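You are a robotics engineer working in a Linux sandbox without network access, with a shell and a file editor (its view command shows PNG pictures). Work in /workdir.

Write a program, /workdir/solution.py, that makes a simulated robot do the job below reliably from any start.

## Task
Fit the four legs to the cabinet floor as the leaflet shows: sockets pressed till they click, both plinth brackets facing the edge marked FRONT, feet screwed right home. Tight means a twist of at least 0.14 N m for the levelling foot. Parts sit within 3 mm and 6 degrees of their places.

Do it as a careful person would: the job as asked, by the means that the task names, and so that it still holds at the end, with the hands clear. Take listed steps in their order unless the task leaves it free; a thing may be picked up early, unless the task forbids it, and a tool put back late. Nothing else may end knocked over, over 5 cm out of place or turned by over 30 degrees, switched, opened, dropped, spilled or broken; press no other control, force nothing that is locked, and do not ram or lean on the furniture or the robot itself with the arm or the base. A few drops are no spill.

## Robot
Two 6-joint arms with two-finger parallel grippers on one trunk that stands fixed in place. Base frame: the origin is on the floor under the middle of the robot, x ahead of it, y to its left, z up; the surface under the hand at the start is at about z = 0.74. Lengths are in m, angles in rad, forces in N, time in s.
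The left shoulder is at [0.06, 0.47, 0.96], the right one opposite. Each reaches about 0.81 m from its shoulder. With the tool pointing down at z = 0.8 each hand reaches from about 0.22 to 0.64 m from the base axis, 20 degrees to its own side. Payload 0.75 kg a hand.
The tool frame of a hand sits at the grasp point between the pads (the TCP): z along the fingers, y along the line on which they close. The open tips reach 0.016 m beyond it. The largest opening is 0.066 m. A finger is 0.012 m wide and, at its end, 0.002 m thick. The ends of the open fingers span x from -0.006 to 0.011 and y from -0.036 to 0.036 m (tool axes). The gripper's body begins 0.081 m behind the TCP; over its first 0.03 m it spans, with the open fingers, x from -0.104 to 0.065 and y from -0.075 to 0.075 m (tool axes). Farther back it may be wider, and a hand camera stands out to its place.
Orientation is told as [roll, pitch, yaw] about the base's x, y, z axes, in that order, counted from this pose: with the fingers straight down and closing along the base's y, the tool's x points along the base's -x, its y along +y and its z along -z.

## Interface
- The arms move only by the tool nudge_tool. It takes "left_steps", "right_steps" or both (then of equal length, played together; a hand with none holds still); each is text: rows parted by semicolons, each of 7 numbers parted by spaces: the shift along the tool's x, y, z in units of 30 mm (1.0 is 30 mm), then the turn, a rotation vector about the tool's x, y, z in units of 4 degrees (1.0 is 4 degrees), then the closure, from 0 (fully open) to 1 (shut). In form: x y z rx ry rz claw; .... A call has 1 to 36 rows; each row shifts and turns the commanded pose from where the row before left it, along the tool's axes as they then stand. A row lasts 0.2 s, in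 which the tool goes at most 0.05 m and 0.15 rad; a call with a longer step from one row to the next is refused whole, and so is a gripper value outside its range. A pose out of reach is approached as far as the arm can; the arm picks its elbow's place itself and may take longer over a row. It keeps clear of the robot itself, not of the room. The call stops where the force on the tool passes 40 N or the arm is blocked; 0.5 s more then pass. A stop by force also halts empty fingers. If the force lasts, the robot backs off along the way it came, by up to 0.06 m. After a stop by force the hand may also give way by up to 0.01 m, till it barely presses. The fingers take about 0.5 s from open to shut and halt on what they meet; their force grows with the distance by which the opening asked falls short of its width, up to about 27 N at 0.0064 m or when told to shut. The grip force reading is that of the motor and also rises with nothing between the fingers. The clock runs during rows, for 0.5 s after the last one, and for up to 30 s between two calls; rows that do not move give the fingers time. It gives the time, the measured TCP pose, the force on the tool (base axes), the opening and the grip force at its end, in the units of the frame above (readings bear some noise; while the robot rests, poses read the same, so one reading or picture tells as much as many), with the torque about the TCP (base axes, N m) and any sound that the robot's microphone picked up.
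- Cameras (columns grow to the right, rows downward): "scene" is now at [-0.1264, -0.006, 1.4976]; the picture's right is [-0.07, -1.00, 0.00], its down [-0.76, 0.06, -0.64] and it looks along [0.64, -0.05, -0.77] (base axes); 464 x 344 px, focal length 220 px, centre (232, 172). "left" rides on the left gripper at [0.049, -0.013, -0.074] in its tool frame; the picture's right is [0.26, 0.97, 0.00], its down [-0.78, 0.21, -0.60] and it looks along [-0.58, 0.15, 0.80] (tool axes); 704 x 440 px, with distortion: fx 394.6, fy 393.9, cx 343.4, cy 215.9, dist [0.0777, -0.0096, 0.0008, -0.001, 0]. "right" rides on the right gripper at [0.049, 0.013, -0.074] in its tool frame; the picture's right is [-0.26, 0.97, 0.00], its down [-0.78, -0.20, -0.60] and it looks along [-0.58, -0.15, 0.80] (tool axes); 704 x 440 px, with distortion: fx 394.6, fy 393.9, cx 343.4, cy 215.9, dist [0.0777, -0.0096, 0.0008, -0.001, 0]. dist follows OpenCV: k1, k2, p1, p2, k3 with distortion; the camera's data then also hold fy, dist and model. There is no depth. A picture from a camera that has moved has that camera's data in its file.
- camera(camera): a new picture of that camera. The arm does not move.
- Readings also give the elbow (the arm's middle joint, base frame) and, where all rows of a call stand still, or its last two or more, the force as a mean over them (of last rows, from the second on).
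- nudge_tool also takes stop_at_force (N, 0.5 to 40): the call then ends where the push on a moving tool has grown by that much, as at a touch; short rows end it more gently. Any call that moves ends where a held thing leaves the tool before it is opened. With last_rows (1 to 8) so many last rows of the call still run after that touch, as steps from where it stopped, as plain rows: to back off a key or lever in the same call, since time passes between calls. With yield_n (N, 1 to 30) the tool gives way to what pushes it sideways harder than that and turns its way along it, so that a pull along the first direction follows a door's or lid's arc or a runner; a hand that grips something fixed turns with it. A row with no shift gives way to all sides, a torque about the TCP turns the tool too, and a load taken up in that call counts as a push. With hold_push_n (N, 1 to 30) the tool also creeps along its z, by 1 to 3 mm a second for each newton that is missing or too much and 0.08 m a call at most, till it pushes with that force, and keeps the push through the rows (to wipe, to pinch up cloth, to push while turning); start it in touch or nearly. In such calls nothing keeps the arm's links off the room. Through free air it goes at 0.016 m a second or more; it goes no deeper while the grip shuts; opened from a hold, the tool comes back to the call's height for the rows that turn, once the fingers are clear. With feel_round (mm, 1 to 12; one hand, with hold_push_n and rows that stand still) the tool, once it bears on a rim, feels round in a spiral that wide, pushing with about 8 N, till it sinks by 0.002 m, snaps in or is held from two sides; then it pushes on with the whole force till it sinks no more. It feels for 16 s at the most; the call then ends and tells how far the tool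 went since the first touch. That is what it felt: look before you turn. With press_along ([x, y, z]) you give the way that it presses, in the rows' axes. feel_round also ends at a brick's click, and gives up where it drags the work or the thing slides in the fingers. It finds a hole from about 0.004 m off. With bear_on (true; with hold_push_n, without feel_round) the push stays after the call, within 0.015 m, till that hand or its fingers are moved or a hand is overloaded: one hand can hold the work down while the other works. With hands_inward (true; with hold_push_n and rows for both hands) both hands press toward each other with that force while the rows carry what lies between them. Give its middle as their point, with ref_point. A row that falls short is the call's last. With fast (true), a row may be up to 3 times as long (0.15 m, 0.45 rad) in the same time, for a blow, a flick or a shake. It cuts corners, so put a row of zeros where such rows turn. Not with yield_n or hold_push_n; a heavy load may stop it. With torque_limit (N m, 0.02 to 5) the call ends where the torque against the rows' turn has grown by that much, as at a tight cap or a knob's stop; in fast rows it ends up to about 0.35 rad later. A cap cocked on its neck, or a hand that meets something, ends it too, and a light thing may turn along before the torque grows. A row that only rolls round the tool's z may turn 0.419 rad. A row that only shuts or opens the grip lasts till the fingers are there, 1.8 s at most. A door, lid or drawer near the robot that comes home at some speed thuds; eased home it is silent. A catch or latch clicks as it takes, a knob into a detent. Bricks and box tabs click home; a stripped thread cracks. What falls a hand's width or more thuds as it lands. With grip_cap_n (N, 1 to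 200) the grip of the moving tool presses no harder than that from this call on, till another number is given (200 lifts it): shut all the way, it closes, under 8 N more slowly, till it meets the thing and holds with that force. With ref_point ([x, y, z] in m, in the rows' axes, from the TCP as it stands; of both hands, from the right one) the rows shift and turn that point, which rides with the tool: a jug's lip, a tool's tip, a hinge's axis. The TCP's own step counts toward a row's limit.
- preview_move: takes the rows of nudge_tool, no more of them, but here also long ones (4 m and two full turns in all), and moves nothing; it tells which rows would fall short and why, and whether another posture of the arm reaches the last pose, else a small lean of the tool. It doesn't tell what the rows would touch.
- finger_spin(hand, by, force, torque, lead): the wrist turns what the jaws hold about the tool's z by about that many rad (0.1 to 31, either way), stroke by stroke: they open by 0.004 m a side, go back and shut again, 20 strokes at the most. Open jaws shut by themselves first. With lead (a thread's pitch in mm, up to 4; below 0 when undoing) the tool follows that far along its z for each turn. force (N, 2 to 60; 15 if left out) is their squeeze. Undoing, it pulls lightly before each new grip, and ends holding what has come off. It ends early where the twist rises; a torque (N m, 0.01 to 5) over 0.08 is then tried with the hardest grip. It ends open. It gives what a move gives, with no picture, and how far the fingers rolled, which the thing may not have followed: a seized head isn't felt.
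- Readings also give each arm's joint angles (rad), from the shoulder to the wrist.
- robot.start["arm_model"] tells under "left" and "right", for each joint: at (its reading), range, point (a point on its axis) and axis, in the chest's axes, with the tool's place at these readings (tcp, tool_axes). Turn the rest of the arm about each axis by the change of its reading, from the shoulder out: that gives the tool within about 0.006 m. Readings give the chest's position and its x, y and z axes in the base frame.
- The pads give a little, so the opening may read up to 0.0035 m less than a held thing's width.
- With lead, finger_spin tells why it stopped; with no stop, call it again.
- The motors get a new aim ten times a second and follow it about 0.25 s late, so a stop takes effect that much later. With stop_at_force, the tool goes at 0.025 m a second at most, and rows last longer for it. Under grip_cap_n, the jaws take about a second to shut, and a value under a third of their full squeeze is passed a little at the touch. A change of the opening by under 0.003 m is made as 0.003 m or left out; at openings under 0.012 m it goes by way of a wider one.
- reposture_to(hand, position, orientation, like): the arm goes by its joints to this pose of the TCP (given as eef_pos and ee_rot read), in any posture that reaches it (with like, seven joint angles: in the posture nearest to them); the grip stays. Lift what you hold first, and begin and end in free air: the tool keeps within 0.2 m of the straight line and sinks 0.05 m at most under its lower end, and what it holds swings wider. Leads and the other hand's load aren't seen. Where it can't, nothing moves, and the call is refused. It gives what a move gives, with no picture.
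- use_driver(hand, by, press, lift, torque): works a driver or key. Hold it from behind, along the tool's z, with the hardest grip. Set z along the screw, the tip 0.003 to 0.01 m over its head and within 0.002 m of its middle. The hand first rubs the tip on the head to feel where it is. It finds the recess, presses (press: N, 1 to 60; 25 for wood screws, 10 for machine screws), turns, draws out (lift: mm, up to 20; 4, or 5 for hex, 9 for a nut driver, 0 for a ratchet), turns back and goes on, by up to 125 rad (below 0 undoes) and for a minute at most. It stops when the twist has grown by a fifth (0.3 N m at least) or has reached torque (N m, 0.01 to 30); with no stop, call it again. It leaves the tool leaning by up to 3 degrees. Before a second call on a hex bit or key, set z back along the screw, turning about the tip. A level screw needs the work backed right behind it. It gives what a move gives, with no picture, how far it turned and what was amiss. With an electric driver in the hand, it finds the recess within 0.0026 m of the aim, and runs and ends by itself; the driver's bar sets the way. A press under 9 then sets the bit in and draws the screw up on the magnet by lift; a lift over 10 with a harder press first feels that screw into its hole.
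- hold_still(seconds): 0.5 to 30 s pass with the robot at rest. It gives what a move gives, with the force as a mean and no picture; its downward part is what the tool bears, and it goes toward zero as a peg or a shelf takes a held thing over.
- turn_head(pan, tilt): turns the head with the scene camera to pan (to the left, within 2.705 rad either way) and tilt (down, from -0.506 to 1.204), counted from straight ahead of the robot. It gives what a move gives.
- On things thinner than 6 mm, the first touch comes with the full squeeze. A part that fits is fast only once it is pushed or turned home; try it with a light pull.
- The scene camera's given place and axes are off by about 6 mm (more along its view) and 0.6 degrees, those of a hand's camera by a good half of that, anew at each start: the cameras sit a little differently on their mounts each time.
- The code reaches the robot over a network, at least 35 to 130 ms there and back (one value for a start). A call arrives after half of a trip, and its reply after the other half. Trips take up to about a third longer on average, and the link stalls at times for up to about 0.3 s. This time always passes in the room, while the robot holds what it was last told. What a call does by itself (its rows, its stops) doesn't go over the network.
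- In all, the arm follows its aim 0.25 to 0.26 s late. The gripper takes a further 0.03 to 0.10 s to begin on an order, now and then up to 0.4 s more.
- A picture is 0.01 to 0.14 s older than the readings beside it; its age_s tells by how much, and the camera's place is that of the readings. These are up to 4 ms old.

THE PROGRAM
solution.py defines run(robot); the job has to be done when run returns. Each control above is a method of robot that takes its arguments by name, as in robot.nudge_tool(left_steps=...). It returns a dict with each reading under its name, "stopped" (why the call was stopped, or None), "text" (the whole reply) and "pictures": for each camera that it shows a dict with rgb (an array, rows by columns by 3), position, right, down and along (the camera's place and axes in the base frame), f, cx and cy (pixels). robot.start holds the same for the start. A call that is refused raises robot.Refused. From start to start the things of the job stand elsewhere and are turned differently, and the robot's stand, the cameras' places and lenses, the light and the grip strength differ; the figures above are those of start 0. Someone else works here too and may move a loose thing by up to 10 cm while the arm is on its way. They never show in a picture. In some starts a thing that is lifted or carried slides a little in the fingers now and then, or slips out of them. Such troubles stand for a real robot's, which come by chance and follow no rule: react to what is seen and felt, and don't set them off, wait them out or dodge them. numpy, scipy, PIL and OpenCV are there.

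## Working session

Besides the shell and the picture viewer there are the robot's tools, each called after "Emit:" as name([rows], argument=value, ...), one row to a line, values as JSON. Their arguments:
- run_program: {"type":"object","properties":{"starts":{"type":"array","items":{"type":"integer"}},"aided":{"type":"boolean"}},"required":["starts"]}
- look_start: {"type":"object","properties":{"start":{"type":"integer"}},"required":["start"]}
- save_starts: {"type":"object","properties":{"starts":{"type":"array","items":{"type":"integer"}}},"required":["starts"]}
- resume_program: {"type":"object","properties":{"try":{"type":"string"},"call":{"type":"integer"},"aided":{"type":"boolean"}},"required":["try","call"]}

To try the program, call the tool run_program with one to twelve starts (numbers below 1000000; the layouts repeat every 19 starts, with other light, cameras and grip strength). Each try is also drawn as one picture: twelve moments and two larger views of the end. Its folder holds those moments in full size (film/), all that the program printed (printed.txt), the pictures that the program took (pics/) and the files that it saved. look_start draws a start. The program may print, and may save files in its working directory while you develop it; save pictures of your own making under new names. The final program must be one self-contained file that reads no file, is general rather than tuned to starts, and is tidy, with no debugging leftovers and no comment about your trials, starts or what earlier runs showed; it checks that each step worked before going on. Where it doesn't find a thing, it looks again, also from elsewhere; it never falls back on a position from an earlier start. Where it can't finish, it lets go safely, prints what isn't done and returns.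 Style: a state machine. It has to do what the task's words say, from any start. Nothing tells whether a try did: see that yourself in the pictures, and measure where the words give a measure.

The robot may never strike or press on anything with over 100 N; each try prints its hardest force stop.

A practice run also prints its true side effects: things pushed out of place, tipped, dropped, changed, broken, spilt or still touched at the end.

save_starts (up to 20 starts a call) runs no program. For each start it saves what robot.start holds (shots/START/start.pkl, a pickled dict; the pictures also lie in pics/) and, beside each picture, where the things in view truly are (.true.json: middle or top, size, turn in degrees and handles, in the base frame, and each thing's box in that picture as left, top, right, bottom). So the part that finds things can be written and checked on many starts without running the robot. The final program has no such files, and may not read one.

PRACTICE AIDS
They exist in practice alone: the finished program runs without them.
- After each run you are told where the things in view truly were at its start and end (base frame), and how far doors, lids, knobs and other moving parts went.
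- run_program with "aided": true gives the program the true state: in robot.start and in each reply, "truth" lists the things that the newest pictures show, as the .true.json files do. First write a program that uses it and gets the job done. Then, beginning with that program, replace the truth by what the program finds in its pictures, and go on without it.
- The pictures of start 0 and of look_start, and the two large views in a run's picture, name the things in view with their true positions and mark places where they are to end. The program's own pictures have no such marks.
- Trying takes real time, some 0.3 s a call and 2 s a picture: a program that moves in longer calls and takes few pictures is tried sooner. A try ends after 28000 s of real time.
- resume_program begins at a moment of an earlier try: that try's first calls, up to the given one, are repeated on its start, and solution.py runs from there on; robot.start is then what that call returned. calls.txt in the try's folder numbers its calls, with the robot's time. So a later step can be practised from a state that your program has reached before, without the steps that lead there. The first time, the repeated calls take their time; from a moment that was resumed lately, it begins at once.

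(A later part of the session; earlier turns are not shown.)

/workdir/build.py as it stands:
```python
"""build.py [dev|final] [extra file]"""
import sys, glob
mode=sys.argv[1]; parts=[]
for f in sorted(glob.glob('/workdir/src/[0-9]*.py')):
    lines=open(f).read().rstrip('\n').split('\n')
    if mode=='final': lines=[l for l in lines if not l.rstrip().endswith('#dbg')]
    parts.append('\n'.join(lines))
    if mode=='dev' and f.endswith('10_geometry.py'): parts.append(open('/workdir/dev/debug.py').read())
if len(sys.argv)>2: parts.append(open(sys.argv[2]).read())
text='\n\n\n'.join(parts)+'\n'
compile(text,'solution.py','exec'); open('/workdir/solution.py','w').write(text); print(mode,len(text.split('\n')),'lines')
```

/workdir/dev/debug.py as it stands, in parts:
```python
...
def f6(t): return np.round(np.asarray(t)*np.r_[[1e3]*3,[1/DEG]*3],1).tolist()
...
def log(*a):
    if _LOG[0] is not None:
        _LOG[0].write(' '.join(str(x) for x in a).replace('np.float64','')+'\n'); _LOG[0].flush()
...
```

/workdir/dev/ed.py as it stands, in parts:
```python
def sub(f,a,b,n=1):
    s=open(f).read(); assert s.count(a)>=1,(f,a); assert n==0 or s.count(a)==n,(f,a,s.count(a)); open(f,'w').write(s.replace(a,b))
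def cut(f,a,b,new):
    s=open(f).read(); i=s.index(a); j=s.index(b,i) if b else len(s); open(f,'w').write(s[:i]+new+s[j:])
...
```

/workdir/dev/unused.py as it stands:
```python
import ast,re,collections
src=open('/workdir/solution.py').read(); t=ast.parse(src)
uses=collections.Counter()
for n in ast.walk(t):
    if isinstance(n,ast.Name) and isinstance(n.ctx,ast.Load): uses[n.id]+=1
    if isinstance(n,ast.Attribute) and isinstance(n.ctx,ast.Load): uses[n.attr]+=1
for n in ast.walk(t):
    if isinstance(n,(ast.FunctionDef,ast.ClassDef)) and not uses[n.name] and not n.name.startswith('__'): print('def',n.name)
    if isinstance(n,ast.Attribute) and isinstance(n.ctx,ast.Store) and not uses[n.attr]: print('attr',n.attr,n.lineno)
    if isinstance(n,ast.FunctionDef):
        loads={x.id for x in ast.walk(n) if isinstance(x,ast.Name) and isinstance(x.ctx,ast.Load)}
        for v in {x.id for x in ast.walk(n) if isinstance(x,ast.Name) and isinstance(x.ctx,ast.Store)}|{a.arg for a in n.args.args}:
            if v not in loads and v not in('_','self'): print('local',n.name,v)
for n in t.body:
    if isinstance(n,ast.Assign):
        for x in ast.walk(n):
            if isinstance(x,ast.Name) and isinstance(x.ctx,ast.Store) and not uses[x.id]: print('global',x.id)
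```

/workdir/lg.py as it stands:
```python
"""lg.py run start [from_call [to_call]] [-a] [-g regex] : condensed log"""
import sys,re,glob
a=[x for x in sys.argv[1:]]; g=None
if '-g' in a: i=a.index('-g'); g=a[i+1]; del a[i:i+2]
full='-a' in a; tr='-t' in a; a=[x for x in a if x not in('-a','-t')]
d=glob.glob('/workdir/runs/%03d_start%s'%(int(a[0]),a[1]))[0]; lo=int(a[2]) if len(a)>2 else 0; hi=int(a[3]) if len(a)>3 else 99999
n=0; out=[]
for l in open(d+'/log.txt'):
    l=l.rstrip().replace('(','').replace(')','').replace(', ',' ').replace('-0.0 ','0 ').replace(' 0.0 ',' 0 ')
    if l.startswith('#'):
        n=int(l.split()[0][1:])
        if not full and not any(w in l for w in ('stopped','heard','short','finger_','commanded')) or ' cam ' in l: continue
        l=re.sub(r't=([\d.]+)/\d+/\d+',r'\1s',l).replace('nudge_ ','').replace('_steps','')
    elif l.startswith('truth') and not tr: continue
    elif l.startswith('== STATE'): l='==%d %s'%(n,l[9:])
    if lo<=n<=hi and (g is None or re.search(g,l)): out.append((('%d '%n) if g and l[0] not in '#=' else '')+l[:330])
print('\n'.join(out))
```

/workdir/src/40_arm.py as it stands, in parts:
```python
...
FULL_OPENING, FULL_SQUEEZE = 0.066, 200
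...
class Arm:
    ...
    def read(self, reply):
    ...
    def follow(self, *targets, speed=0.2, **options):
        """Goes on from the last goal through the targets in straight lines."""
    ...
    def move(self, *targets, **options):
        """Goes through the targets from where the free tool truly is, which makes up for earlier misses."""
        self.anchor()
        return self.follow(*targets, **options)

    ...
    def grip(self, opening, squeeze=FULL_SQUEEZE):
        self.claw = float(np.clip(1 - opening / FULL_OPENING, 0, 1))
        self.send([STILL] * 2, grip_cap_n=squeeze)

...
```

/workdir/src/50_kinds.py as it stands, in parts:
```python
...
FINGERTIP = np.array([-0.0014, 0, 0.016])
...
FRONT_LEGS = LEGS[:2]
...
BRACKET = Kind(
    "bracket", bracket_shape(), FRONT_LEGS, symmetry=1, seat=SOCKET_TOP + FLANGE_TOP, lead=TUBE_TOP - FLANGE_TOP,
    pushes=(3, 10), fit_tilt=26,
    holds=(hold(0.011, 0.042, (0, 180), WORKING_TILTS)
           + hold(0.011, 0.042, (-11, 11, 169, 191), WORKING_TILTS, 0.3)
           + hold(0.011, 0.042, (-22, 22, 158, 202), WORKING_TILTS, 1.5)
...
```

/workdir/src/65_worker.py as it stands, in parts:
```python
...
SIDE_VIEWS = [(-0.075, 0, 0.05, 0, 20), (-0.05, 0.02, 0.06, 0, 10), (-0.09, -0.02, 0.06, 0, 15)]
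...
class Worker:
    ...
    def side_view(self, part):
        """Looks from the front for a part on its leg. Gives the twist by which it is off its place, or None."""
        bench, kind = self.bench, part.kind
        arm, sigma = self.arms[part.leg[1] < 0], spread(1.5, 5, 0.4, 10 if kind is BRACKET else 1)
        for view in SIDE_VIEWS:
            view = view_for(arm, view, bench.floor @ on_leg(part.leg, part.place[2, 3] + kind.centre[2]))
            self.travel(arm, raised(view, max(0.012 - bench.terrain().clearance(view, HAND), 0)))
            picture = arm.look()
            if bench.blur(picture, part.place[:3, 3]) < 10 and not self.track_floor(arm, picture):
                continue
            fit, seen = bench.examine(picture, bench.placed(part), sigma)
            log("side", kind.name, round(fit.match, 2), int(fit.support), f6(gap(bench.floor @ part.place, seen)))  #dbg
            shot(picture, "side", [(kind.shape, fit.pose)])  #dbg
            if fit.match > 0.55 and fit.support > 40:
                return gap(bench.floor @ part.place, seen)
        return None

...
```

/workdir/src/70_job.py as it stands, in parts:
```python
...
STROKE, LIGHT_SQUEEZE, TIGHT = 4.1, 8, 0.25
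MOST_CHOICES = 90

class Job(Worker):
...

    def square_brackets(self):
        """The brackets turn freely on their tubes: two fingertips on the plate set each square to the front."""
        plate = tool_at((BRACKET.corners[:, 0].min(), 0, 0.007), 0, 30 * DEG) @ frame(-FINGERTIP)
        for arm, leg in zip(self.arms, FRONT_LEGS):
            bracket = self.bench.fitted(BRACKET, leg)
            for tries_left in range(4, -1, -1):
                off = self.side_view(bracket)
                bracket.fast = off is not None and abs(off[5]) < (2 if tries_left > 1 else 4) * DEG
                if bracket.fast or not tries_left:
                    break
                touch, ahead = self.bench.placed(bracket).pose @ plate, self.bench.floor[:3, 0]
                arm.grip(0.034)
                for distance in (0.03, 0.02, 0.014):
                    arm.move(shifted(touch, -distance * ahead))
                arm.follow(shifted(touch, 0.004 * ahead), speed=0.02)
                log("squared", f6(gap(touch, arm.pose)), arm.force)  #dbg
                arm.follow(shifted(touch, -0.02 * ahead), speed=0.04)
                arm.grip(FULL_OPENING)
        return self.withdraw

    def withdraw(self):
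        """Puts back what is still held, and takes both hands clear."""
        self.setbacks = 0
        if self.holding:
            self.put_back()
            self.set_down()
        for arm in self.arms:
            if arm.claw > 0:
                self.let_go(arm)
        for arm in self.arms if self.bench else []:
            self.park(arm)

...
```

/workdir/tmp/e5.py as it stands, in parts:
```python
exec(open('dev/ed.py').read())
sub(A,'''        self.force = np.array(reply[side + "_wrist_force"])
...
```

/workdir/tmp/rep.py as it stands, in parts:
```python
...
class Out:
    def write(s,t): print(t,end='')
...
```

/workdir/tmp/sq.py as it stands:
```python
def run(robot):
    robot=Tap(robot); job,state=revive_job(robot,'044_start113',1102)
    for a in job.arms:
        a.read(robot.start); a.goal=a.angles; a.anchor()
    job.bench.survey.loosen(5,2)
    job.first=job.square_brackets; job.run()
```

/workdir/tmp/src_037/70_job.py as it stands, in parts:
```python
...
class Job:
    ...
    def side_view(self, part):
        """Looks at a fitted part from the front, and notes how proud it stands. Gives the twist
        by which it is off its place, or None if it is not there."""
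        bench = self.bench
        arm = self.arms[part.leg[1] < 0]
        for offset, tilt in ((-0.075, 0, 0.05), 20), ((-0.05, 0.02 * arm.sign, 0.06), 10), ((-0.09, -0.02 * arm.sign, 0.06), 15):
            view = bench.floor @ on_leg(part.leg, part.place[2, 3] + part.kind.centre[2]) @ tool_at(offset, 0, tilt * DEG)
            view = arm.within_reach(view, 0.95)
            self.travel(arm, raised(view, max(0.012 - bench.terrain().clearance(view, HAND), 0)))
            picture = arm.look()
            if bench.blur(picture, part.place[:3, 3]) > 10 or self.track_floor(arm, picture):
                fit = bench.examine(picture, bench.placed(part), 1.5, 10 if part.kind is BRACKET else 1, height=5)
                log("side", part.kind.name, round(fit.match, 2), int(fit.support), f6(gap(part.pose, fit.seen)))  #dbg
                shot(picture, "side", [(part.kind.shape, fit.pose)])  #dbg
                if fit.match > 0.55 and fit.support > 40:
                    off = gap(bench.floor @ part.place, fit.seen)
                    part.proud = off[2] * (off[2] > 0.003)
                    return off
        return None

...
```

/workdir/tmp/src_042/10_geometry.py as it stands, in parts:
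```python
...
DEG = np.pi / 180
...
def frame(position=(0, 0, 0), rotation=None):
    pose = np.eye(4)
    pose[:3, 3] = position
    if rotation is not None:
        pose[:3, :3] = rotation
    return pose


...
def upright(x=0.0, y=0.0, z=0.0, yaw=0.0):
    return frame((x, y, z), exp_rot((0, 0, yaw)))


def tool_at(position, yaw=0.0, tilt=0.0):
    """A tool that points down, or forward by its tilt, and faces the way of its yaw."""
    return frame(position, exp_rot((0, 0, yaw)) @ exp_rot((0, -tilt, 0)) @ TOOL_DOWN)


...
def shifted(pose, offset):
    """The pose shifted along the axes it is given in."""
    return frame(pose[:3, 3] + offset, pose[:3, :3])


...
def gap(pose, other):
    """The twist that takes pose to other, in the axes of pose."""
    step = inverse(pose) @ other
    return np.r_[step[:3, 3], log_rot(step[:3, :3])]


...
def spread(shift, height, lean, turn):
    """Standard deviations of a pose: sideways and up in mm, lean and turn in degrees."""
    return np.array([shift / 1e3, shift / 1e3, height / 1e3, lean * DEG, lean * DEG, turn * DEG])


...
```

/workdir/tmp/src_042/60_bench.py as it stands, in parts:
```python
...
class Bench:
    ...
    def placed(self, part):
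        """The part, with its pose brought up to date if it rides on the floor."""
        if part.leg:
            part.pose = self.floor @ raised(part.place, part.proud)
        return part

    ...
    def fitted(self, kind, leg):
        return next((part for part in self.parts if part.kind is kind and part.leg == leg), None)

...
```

```bash
cd /workdir && cat dev/ed.py && python3 - <<'EOF'
exec(open('dev/ed.py').read())
s=open(J).read()
a=s.index('    def square_brackets(self):'); b=s.index('    def withdraw(self):')
s=s[:a]+'''    def square_brackets(self):
        """The brackets turn freely on their tubes, so the last thing is to set each square to the front."""
        for arm, leg in zip(self.arms, FRONT_LEGS):
            bracket = self.bench.fitted(BRACKET, leg)
            for tries_left in range(4, -1, -1):
                off = self.side_view(bracket)
                bracket.fast = off is not None and abs(off[5]) < (2 if tries_left > 1 else 4) * DEG
                if bracket.fast or not tries_left:
                    break
                self.lead_round(arm, bracket, 0.0 if off is None else off[5])
        return self.withdraw

'''+s[b:]
open(J,'w').write(s)
s=open(W).read()
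s=s.rstrip('\n')+'''

    def lead_round(self, arm, bracket, askew):
        """Sets two fingertips on the plate of a bracket that is askew by that angle, and turns it square."""
        def before_plate(turn, distance):
            tips = tool_at((BRACKET.corners[:, 0].min() - distance, 0, 0.007), 0, 30 * DEG)
            return self.bench.placed(bracket).pose @ upright(yaw=turn) @ tips @ frame(-FINGERTIP)

        arm.grip(0.034)
        for distance in (0.03, 0.02, 0.014):
            arm.move(before_plate(askew, distance))
        arm.follow(*[before_plate(turn, -0.004) for turn in np.linspace(askew, 0, 4)], speed=0.02)
        log("squared", f6(gap(before_plate(0, 0), arm.pose)), arm.force)  #dbg
        arm.follow(before_plate(0, 0.02), speed=0.04)
        arm.grip(FULL_OPENING)
'''
open(W,'w').write(s)
sub(W,'''        arm, sigma = self.arms[part.leg[1] < 0], spread(1.5, 5, 0.4, 10 if kind is BRACKET else 1)
        for view in SIDE_VIEWS:
''','''        arm = self.arms[part.leg[1] < 0]
        for view, turn in zip(SIDE_VIEWS, (10, 20, 35)):
            sigma = spread(1.5, 5, 0.4, turn if kind is BRACKET else 1)
''')
EOF
python3 build.py dev tmp/sq.py; grep -n "def revive_job" -A25 dev/debug.py; sed -n 825,845p runs/043_start113/calls.txt | cut -c1-150
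```

```text
def sub(f,a,b,n=1):
    s=open(f).read(); assert s.count(a)>=1,(f,a); assert n==0 or s.count(a)==n,(f,a,s.count(a)); open(f,'w').write(s.replace(a,b))
def cut(f,a,b,new):
    s=open(f).read(); i=s.index(a); j=s.index(b,i) if b else len(s); open(f,'w').write(s[:i]+new+s[j:])
G='src/10_geometry.py'; M='src/22_models.py'; V='src/30_vision.py'; A='src/40_arm.py'; K='src/50_kinds.py'; P='src/55_planner.py'; S='src/58_strays.py'; B='src/60_bench.py'; W='src/65_worker.py'; J='src/70_job.py'; D='dev/debug.py'
dev 2391 lines
72:def revive_job(robot,run,call):
73-    state,data=pickle.load(open('/workdir/runs/%s/k%03d_job.pkl'%(run,call),'rb')); job=restore(data); job.robot=robot; _N[0]=call
74-    for arm,w in zip(job.arms,globals().get('WHITE',(None,None))):
75-        arm.robot=robot
76-        if w is not None: arm.lens.white=np.array(w,float)
77-    return job,getattr(job,state)
78-def advance(job,state,until):
79-    for a in job.arms: a.load=STILL
80-    while state and state.__name__!=until:
81-        log('== STATE',state.__name__)
82-        try: state=state()
83-        except Dropped: state=job.recover
84-    return state
85-
86-def checkpoint(job,state):
87-    log("== STATE", state.__name__, job.part and job.part.kind.name, job.arm and job.arm.side, job.leg)
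88-    if getattr(job.robot, "truth", None): log("truth", [(t["name"][-6:], *t["centre"], t["yaw"] + 90, t["tilt"]) for t in job.robot.truth if job.part and job.part.kind.name in t["name"]])
89-    robot, job.robot = job.robot, None
90-    for arm in job.arms: arm.robot = None
91-    if state.__name__ in ("choose", "recover"): keep("job", (state.__name__, snapshot(job)))
92-    job.robot = robot
93-    for arm in job.arms: arm.robot = robot
94-_CHAOS=[None]
95-def chaos(job,arm,path):
96-    return _CHAOS[0](job,arm,path) if _CHAOS[0] and job.holding else path
825 1490.5 s camera
826 1492.7 s nudge_tool
827 1492.8 s camera
828 1494.2 s nudge_tool
829 1495.4 s nudge_tool
830 1496.4 s nudge_tool
831 1497.4 s nudge_tool
832 1499.2 s nudge_tool
833 1500.7 s nudge_tool
834 1502.1 s nudge_tool
835 1504.8 s nudge_tool
836 1505.0 s camera
837 1508.4 s nudge_tool
838 1511.6 s nudge_tool
839 1511.8 s camera
840 1513.2 s nudge_tool
841 1514.4 s nudge_tool
842 1515.4 s nudge_tool
843 1516.5 s nudge_tool
844 1518.3 s nudge_tool
845 1519.9 s nudge_tool
```

Emit:
resume_program(try="043_start113", call=836, aided=true)

```text
start 113: the program ran to its end; ended at 1541 s after 24 calls; force stops 0; side effects: none; picture: runs/053_start113/film.png
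truly, at the start (base frame, m): cabinet floor middle [0.544, -0.004, 0.749], turned -101.0 degrees; leg tube middle [0.456, -0.333, 0.788], turned -78.0 degrees; leg tube middle [0.529, -0.317, 0.788], turned -78.0 degrees; leg tube middle [0.603, -0.301, 0.788], turned -78.0 degrees; leg tube middle [0.676, -0.285, 0.788], turned -78.0 degrees; plinth bracket middle [0.72, 0.258, 0.748], turned -81.0 degrees; plinth bracket middle [0.654, 0.414, 0.748], turned -101.0 degrees; leg socket middle [0.427, 0.274, 0.76], turned -101.0 degrees; levelling foot middle [0.474, -0.415, 0.767], turned -78.0 degrees; leg socket middle [0.451, 0.358, 0.76], turned -92.0 degrees; levelling foot middle [0.547, -0.399, 0.767], turned -78.0 degrees; leg socket middle [0.565, 0.27, 0.76], turned -86.0 degrees; levelling foot middle [0.621, -0.383, 0.767], turned -78.0 degrees; leg socket middle [0.556, 0.397, 0.76], turned -82.0 degrees; levelling foot middle [0.694, -0.367, 0.767], turned -78.0 degrees; leg rack middle [0.575, -0.35, 0.754], turned -78.0 degrees
truly, at the end (base frame, m): cabinet floor middle [0.532, -0.003, 0.749], turned -100.0 degrees; leg tube middle [0.424, -0.12, 0.807], turned -100.0 degrees; leg tube middle [0.591, -0.151, 0.806], turned -10.0 degrees; leg tube middle [0.473, 0.146, 0.806], turned -10.0 degrees; leg tube middle [0.64, 0.115, 0.806], turned -11.0 degrees; plinth bracket middle [0.416, -0.119, 0.806], turned -101.0 degrees; plinth bracket middle [0.465, 0.147, 0.806], turned -100.0 degrees; leg socket middle [0.473, 0.145, 0.768], turned -100.0 degrees; levelling foot middle [0.591, -0.151, 0.842], turned -70.0 degrees; leg socket middle [0.64, 0.115, 0.767], turned -100.0 degrees; levelling foot middle [0.64, 0.115, 0.842], turned -10.0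 degrees; leg socket middle [0.424, -0.12, 0.768], turned -100.0 degrees; levelling foot middle [0.424, -0.12, 0.842], turned -40.0 degrees; leg socket middle [0.591, -0.151, 0.767], turned -100.0 degrees; levelling foot middle [0.473, 0.146, 0.842], turned -45.0 degrees; leg rack middle [0.575, -0.349, 0.754], turned -78.0 degrees
All four legs are fitted.
```

```bash
cd /workdir && python3 lg.py 53 113 -a | cut -c1-200 | tail -30; python3 dev/unused.py
```

```text
sight left 1.0 88 [-3.1 -0.5 1.2 0 0.0 0.4]
side bracket 0.89 86 [1.7 0.5 0 0.1 -0.1 0.2]
#1105 1509.5s left=13 [0.2693 0.358 0.9846] [2.1 -1.1 0.8] 0.066
#1106 1512.8s right=13 [0.3467 -0.1205 0.8489] [-0.7 -1.7 0.7] 0.066
sight right 1.0 112 [-1.1 -0.7 0.4 0 0 -0.1]
side bracket 0.77 80 [0.6 0.1 -0.3 0.2 0.2 -16.8]
#1108 1514.4s right=2 grip_cap_n=200 [0.3477 -0.12 0.849] [-0.3 0 0.8] 0.034
#1109 1515.8s right=4 [0.3626 -0.0996 0.8152] [-1.8 -3.8 1.3] 0.034
#1110 1516.8s right=2 [0.3721 -0.1048 0.8159] [-0.4 0.2 -0.2] 0.034
#1111 1517.8s right=2 [0.3772 -0.1047 0.8191] [1.6 2.0 -1.7] 0.034
#1112 1520.2s right=9 [0.3909 -0.1205 0.8229] [1.4 4.1 -1.2] 0.034
squared [-5.5 6.7 -4.3 -0.7 -0.4 0.2] [ 1.4  4.1 -1.2]
#1113 1521.7s right=4 [0.3698 -0.1169 0.8227] [2.2 2.9 -1.0] 0.034
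#1114 1522.9s right=2 grip_cap_n=200 [0.3694 -0.1174 0.8228] [1.8 3.0 -2.5] 0.066
#1115 1525.3s right=9 [0.3499 -0.1188 0.8571] [-0.2 -0.5 1.5] 0.066
sight right 0.99 105 [0.3 -0.3 0.1 0 0 0.0]
side bracket 0.82 71 [1.1 0.3 -0.3 0 0.1 12.3]
#1117 1526.9s right=2 grip_cap_n=200 [0.3498 -0.1191 0.856] [-0.4 -1.0 0.8] 0.034
#1118 1528.3s right=4 [0.3612 -0.1356 0.8182] [0.3 0.6 2.0] 0.034
#1119 1529.3s right=2 [0.3656 -0.1397 0.8125] [-2.2 -2.2 -0.7] 0.034
#1120 1530.4s right=2 [0.3736 -0.1358 0.8168] [-0.8 -2.0 0.6] 0.034
#1121 1532.8s right=9 [0.3889 -0.1247 0.8172] [-3.5 -3.2 0.5] 0.034
squared [-1.5 1.9 0.1 -0.2 0.3 -0.7] [-3.5 -3.2  0.5]
#1122 1534.2s right=4 [0.3705 -0.12 0.8206] [0.9 2.4 -1.3] 0.034
#1123 1535.4s right=2 grip_cap_n=200 [0.3703 -0.1204 0.8207] [1.5 1.9 -0.8] 0.066
#1124 1537.9s right=9 [0.35 -0.1179 0.855] [-0.9 -2.3 0.4] 0.066
sight right 1.0 102 [-0.4 0.1 0.1 0 0 0.0]
side bracket 0.86 78 [2.1 -0.5 -0.7 0.2 0.1 -0.7]
==1125 withdraw foot left -1 1
#1126 1541.4s right=13 [0.2728 -0.3615 0.9876] [0.5 0.3 0.8] 0.066
def advance
local run state
local __getattr__ t
local call t
attr note 1714
```

```bash
cd /workdir && for d in runs/04[0-2]_start* runs/03[89]_start*; do [ -f $d/log.txt ] || continue; echo -n "$d: "; awk '/STATE square_brackets/{f=1} f' $d/log.txt | grep -E "side bracket|squared" | sed -E 's/.*side bracket.* (-?[0-9.]+)\].*/\1/; s/.*squared.*/>/' | tr '\n' ' '; echo; done
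```

```text
runs/040_start39: 
runs/040_start40: 
runs/040_start41: 
runs/040_start43: 
runs/041_start14: 
runs/041_start39: 
runs/041_start41: 
runs/041_start43: 0.4 -5.4 > -0.9 
runs/041_start5: -8.4 > -0.3 2.2 > -1.1 
runs/041_start8: 
runs/042_start100: -15.6 > -16.5 > 0.0 -2.8 > -0.6 
runs/042_start101: -0.6 0.6 
runs/042_start102: -5.1 > 0.0 -2.1 > -0.4 
runs/042_start103: 0.7 -7.9 > -0.3 
runs/042_start104: -3.0 > 0.2 -5.1 > -0.9 
runs/042_start105: -1.7 -4.2 > -1.1 
runs/042_start106: -2.1 > 0.4 -1.9 
runs/042_start107: -4.5 > 0.0 -0.8 
runs/042_start108: -1.5 -5.7 > -0.9 
runs/042_start109: -1.6 3.8 > -0.4 
runs/042_start110: -3.0 > 0.0 -1.0 
runs/042_start111: -2.1 > -0.1 -2.1 > -0.7 
runs/038_start27: -3.8 > -0.2 1.7 
runs/038_start29: -4.0 > 0.4 -0.1 
runs/038_start38: -2.2 > -0.1 -3.5 > -0.3 
runs/038_start53: -2.9 > 0.5 -0.6 
runs/039_start39: 
runs/039_start40: 
runs/039_start41: 
runs/039_start42: -3.2 > -0.2 -0.5 
```

```bash
cd /workdir && python3 - <<'EOF'
exec(open('dev/ed.py').read())
cut(W,'    def lead_round(self',None,'''    def push_plate(self, arm, bracket, turn):
        """Pushes two fingertips straight on a bracket's plate, which leaves it turned that far from its place."""
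        pose = self.bench.placed(bracket).pose @ upright(yaw=turn)
        touch = pose @ tool_at((BRACKET.corners[:, 0].min(), 0, 0.007), 0, 30 * DEG) @ frame(-FINGERTIP)
        arm.grip(0.034)
        for distance in (0.03, 0.02, 0.014):
            arm.move(shifted(touch, -distance * pose[:3, 0]))
        arm.follow(shifted(touch, 0.004 * pose[:3, 0]), speed=0.02)
        log("squared", f6(gap(touch, arm.pose)), arm.force)  #dbg
        arm.follow(shifted(touch, -0.02 * pose[:3, 0]), speed=0.04)
        arm.grip(FULL_OPENING)
''')
sub(J,'''                self.lead_round(arm, bracket, 0.0 if off is None else off[5])
''','''                askew = 0.0 if off is None else off[5]
                self.push_plate(arm, bracket, askew - np.clip(askew, -PUSH_TURN, PUSH_TURN))
''')
sub(J,'range(4, -1, -1)','range(9, -1, -1)')
sub(J,'(2 if tries_left > 1 else 4)','(2 if tries_left > 3 else 4)')
sub(J,'MOST_CHOICES = 90','PUSH_TURN = 7 * DEG\nMOST_CHOICES = 90')
EOF
python3 build.py dev tmp/sq.py
```

```text
dev 2391 lines
```

Emit:
resume_program(try="043_start113", call=836, aided=true)

```text
start 113: the program ran to its end; ended at 1552 s after 33 calls; force stops 0; side effects: none; picture: runs/054_start113/film.png
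truly, at the start (base frame, m): cabinet floor middle [0.544, -0.004, 0.749], turned -101.0 degrees; leg tube middle [0.456, -0.333, 0.788], turned -78.0 degrees; leg tube middle [0.529, -0.317, 0.788], turned -78.0 degrees; leg tube middle [0.603, -0.301, 0.788], turned -78.0 degrees; leg tube middle [0.676, -0.285, 0.788], turned -78.0 degrees; plinth bracket middle [0.72, 0.258, 0.748], turned -81.0 degrees; plinth bracket middle [0.654, 0.414, 0.748], turned -101.0 degrees; leg socket middle [0.427, 0.274, 0.76], turned -101.0 degrees; levelling foot middle [0.474, -0.415, 0.767], turned -78.0 degrees; leg socket middle [0.451, 0.358, 0.76], turned -92.0 degrees; levelling foot middle [0.547, -0.399, 0.767], turned -78.0 degrees; leg socket middle [0.565, 0.27, 0.76], turned -86.0 degrees; levelling foot middle [0.621, -0.383, 0.767], turned -78.0 degrees; leg socket middle [0.556, 0.397, 0.76], turned -82.0 degrees; levelling foot middle [0.694, -0.367, 0.767], turned -78.0 degrees; leg rack middle [0.575, -0.35, 0.754], turned -78.0 degrees
truly, at the end (base frame, m): cabinet floor middle [0.532, -0.003, 0.749], turned -100.0 degrees; leg tube middle [0.424, -0.12, 0.807], turned -100.0 degrees; leg tube middle [0.591, -0.151, 0.806], turned -10.0 degrees; leg tube middle [0.473, 0.146, 0.806], turned -10.0 degrees; leg tube middle [0.64, 0.115, 0.806], turned -11.0 degrees; plinth bracket middle [0.416, -0.119, 0.806], turned -101.0 degrees; plinth bracket middle [0.465, 0.147, 0.806], turned -100.0 degrees; leg socket middle [0.473, 0.145, 0.768], turned -100.0 degrees; levelling foot middle [0.591, -0.151, 0.842], turned -70.0 degrees; leg socket middle [0.64, 0.115, 0.767], turned -100.0 degrees; levelling foot middle [0.64, 0.115, 0.842], turned -10.0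 degrees; leg socket middle [0.424, -0.12, 0.768], turned -100.0 degrees; levelling foot middle [0.424, -0.12, 0.842], turned -40.0 degrees; leg socket middle [0.591, -0.151, 0.767], turned -100.0 degrees; levelling foot middle [0.473, 0.146, 0.842], turned -45.0 degrees; leg rack middle [0.575, -0.349, 0.754], turned -78.0 degrees
All four legs are fitted.
```

```bash
cd /workdir && python3 lg.py 54 113 -a | grep -E "side|squared"; python3 build.py dev
```

```text
side bracket 0.89 86 [1.7 0.5 0 0.1 -0.1 0.2]
side bracket 0.78 81 [0.5 0.1 -0.2 0.1 0.2 -16.8]
squared [-1.1 -0.1 0.3 0.1 -0.4 -0.1] [-2.5 -4.   0.2]
side bracket 0.88 81 [2.5 -0.5 -0.9 0 0.1 -9.8]
squared [-2.4 0.5 -1.5 -0.3 0.2 -0.3] [-2.9 -2.3  1.3]
side bracket 0.84 81 [2.4 -0.2 -0.8 0.1 0.1 -2.8]
squared [-0.1 -2.1 1.4 0.2 0.3 -0.3] [-1.6 -1.8  0.9]
side bracket 0.85 81 [2.4 -0.1 -1.3 0.2 0.1 -0.5]
dev 2382 lines
```

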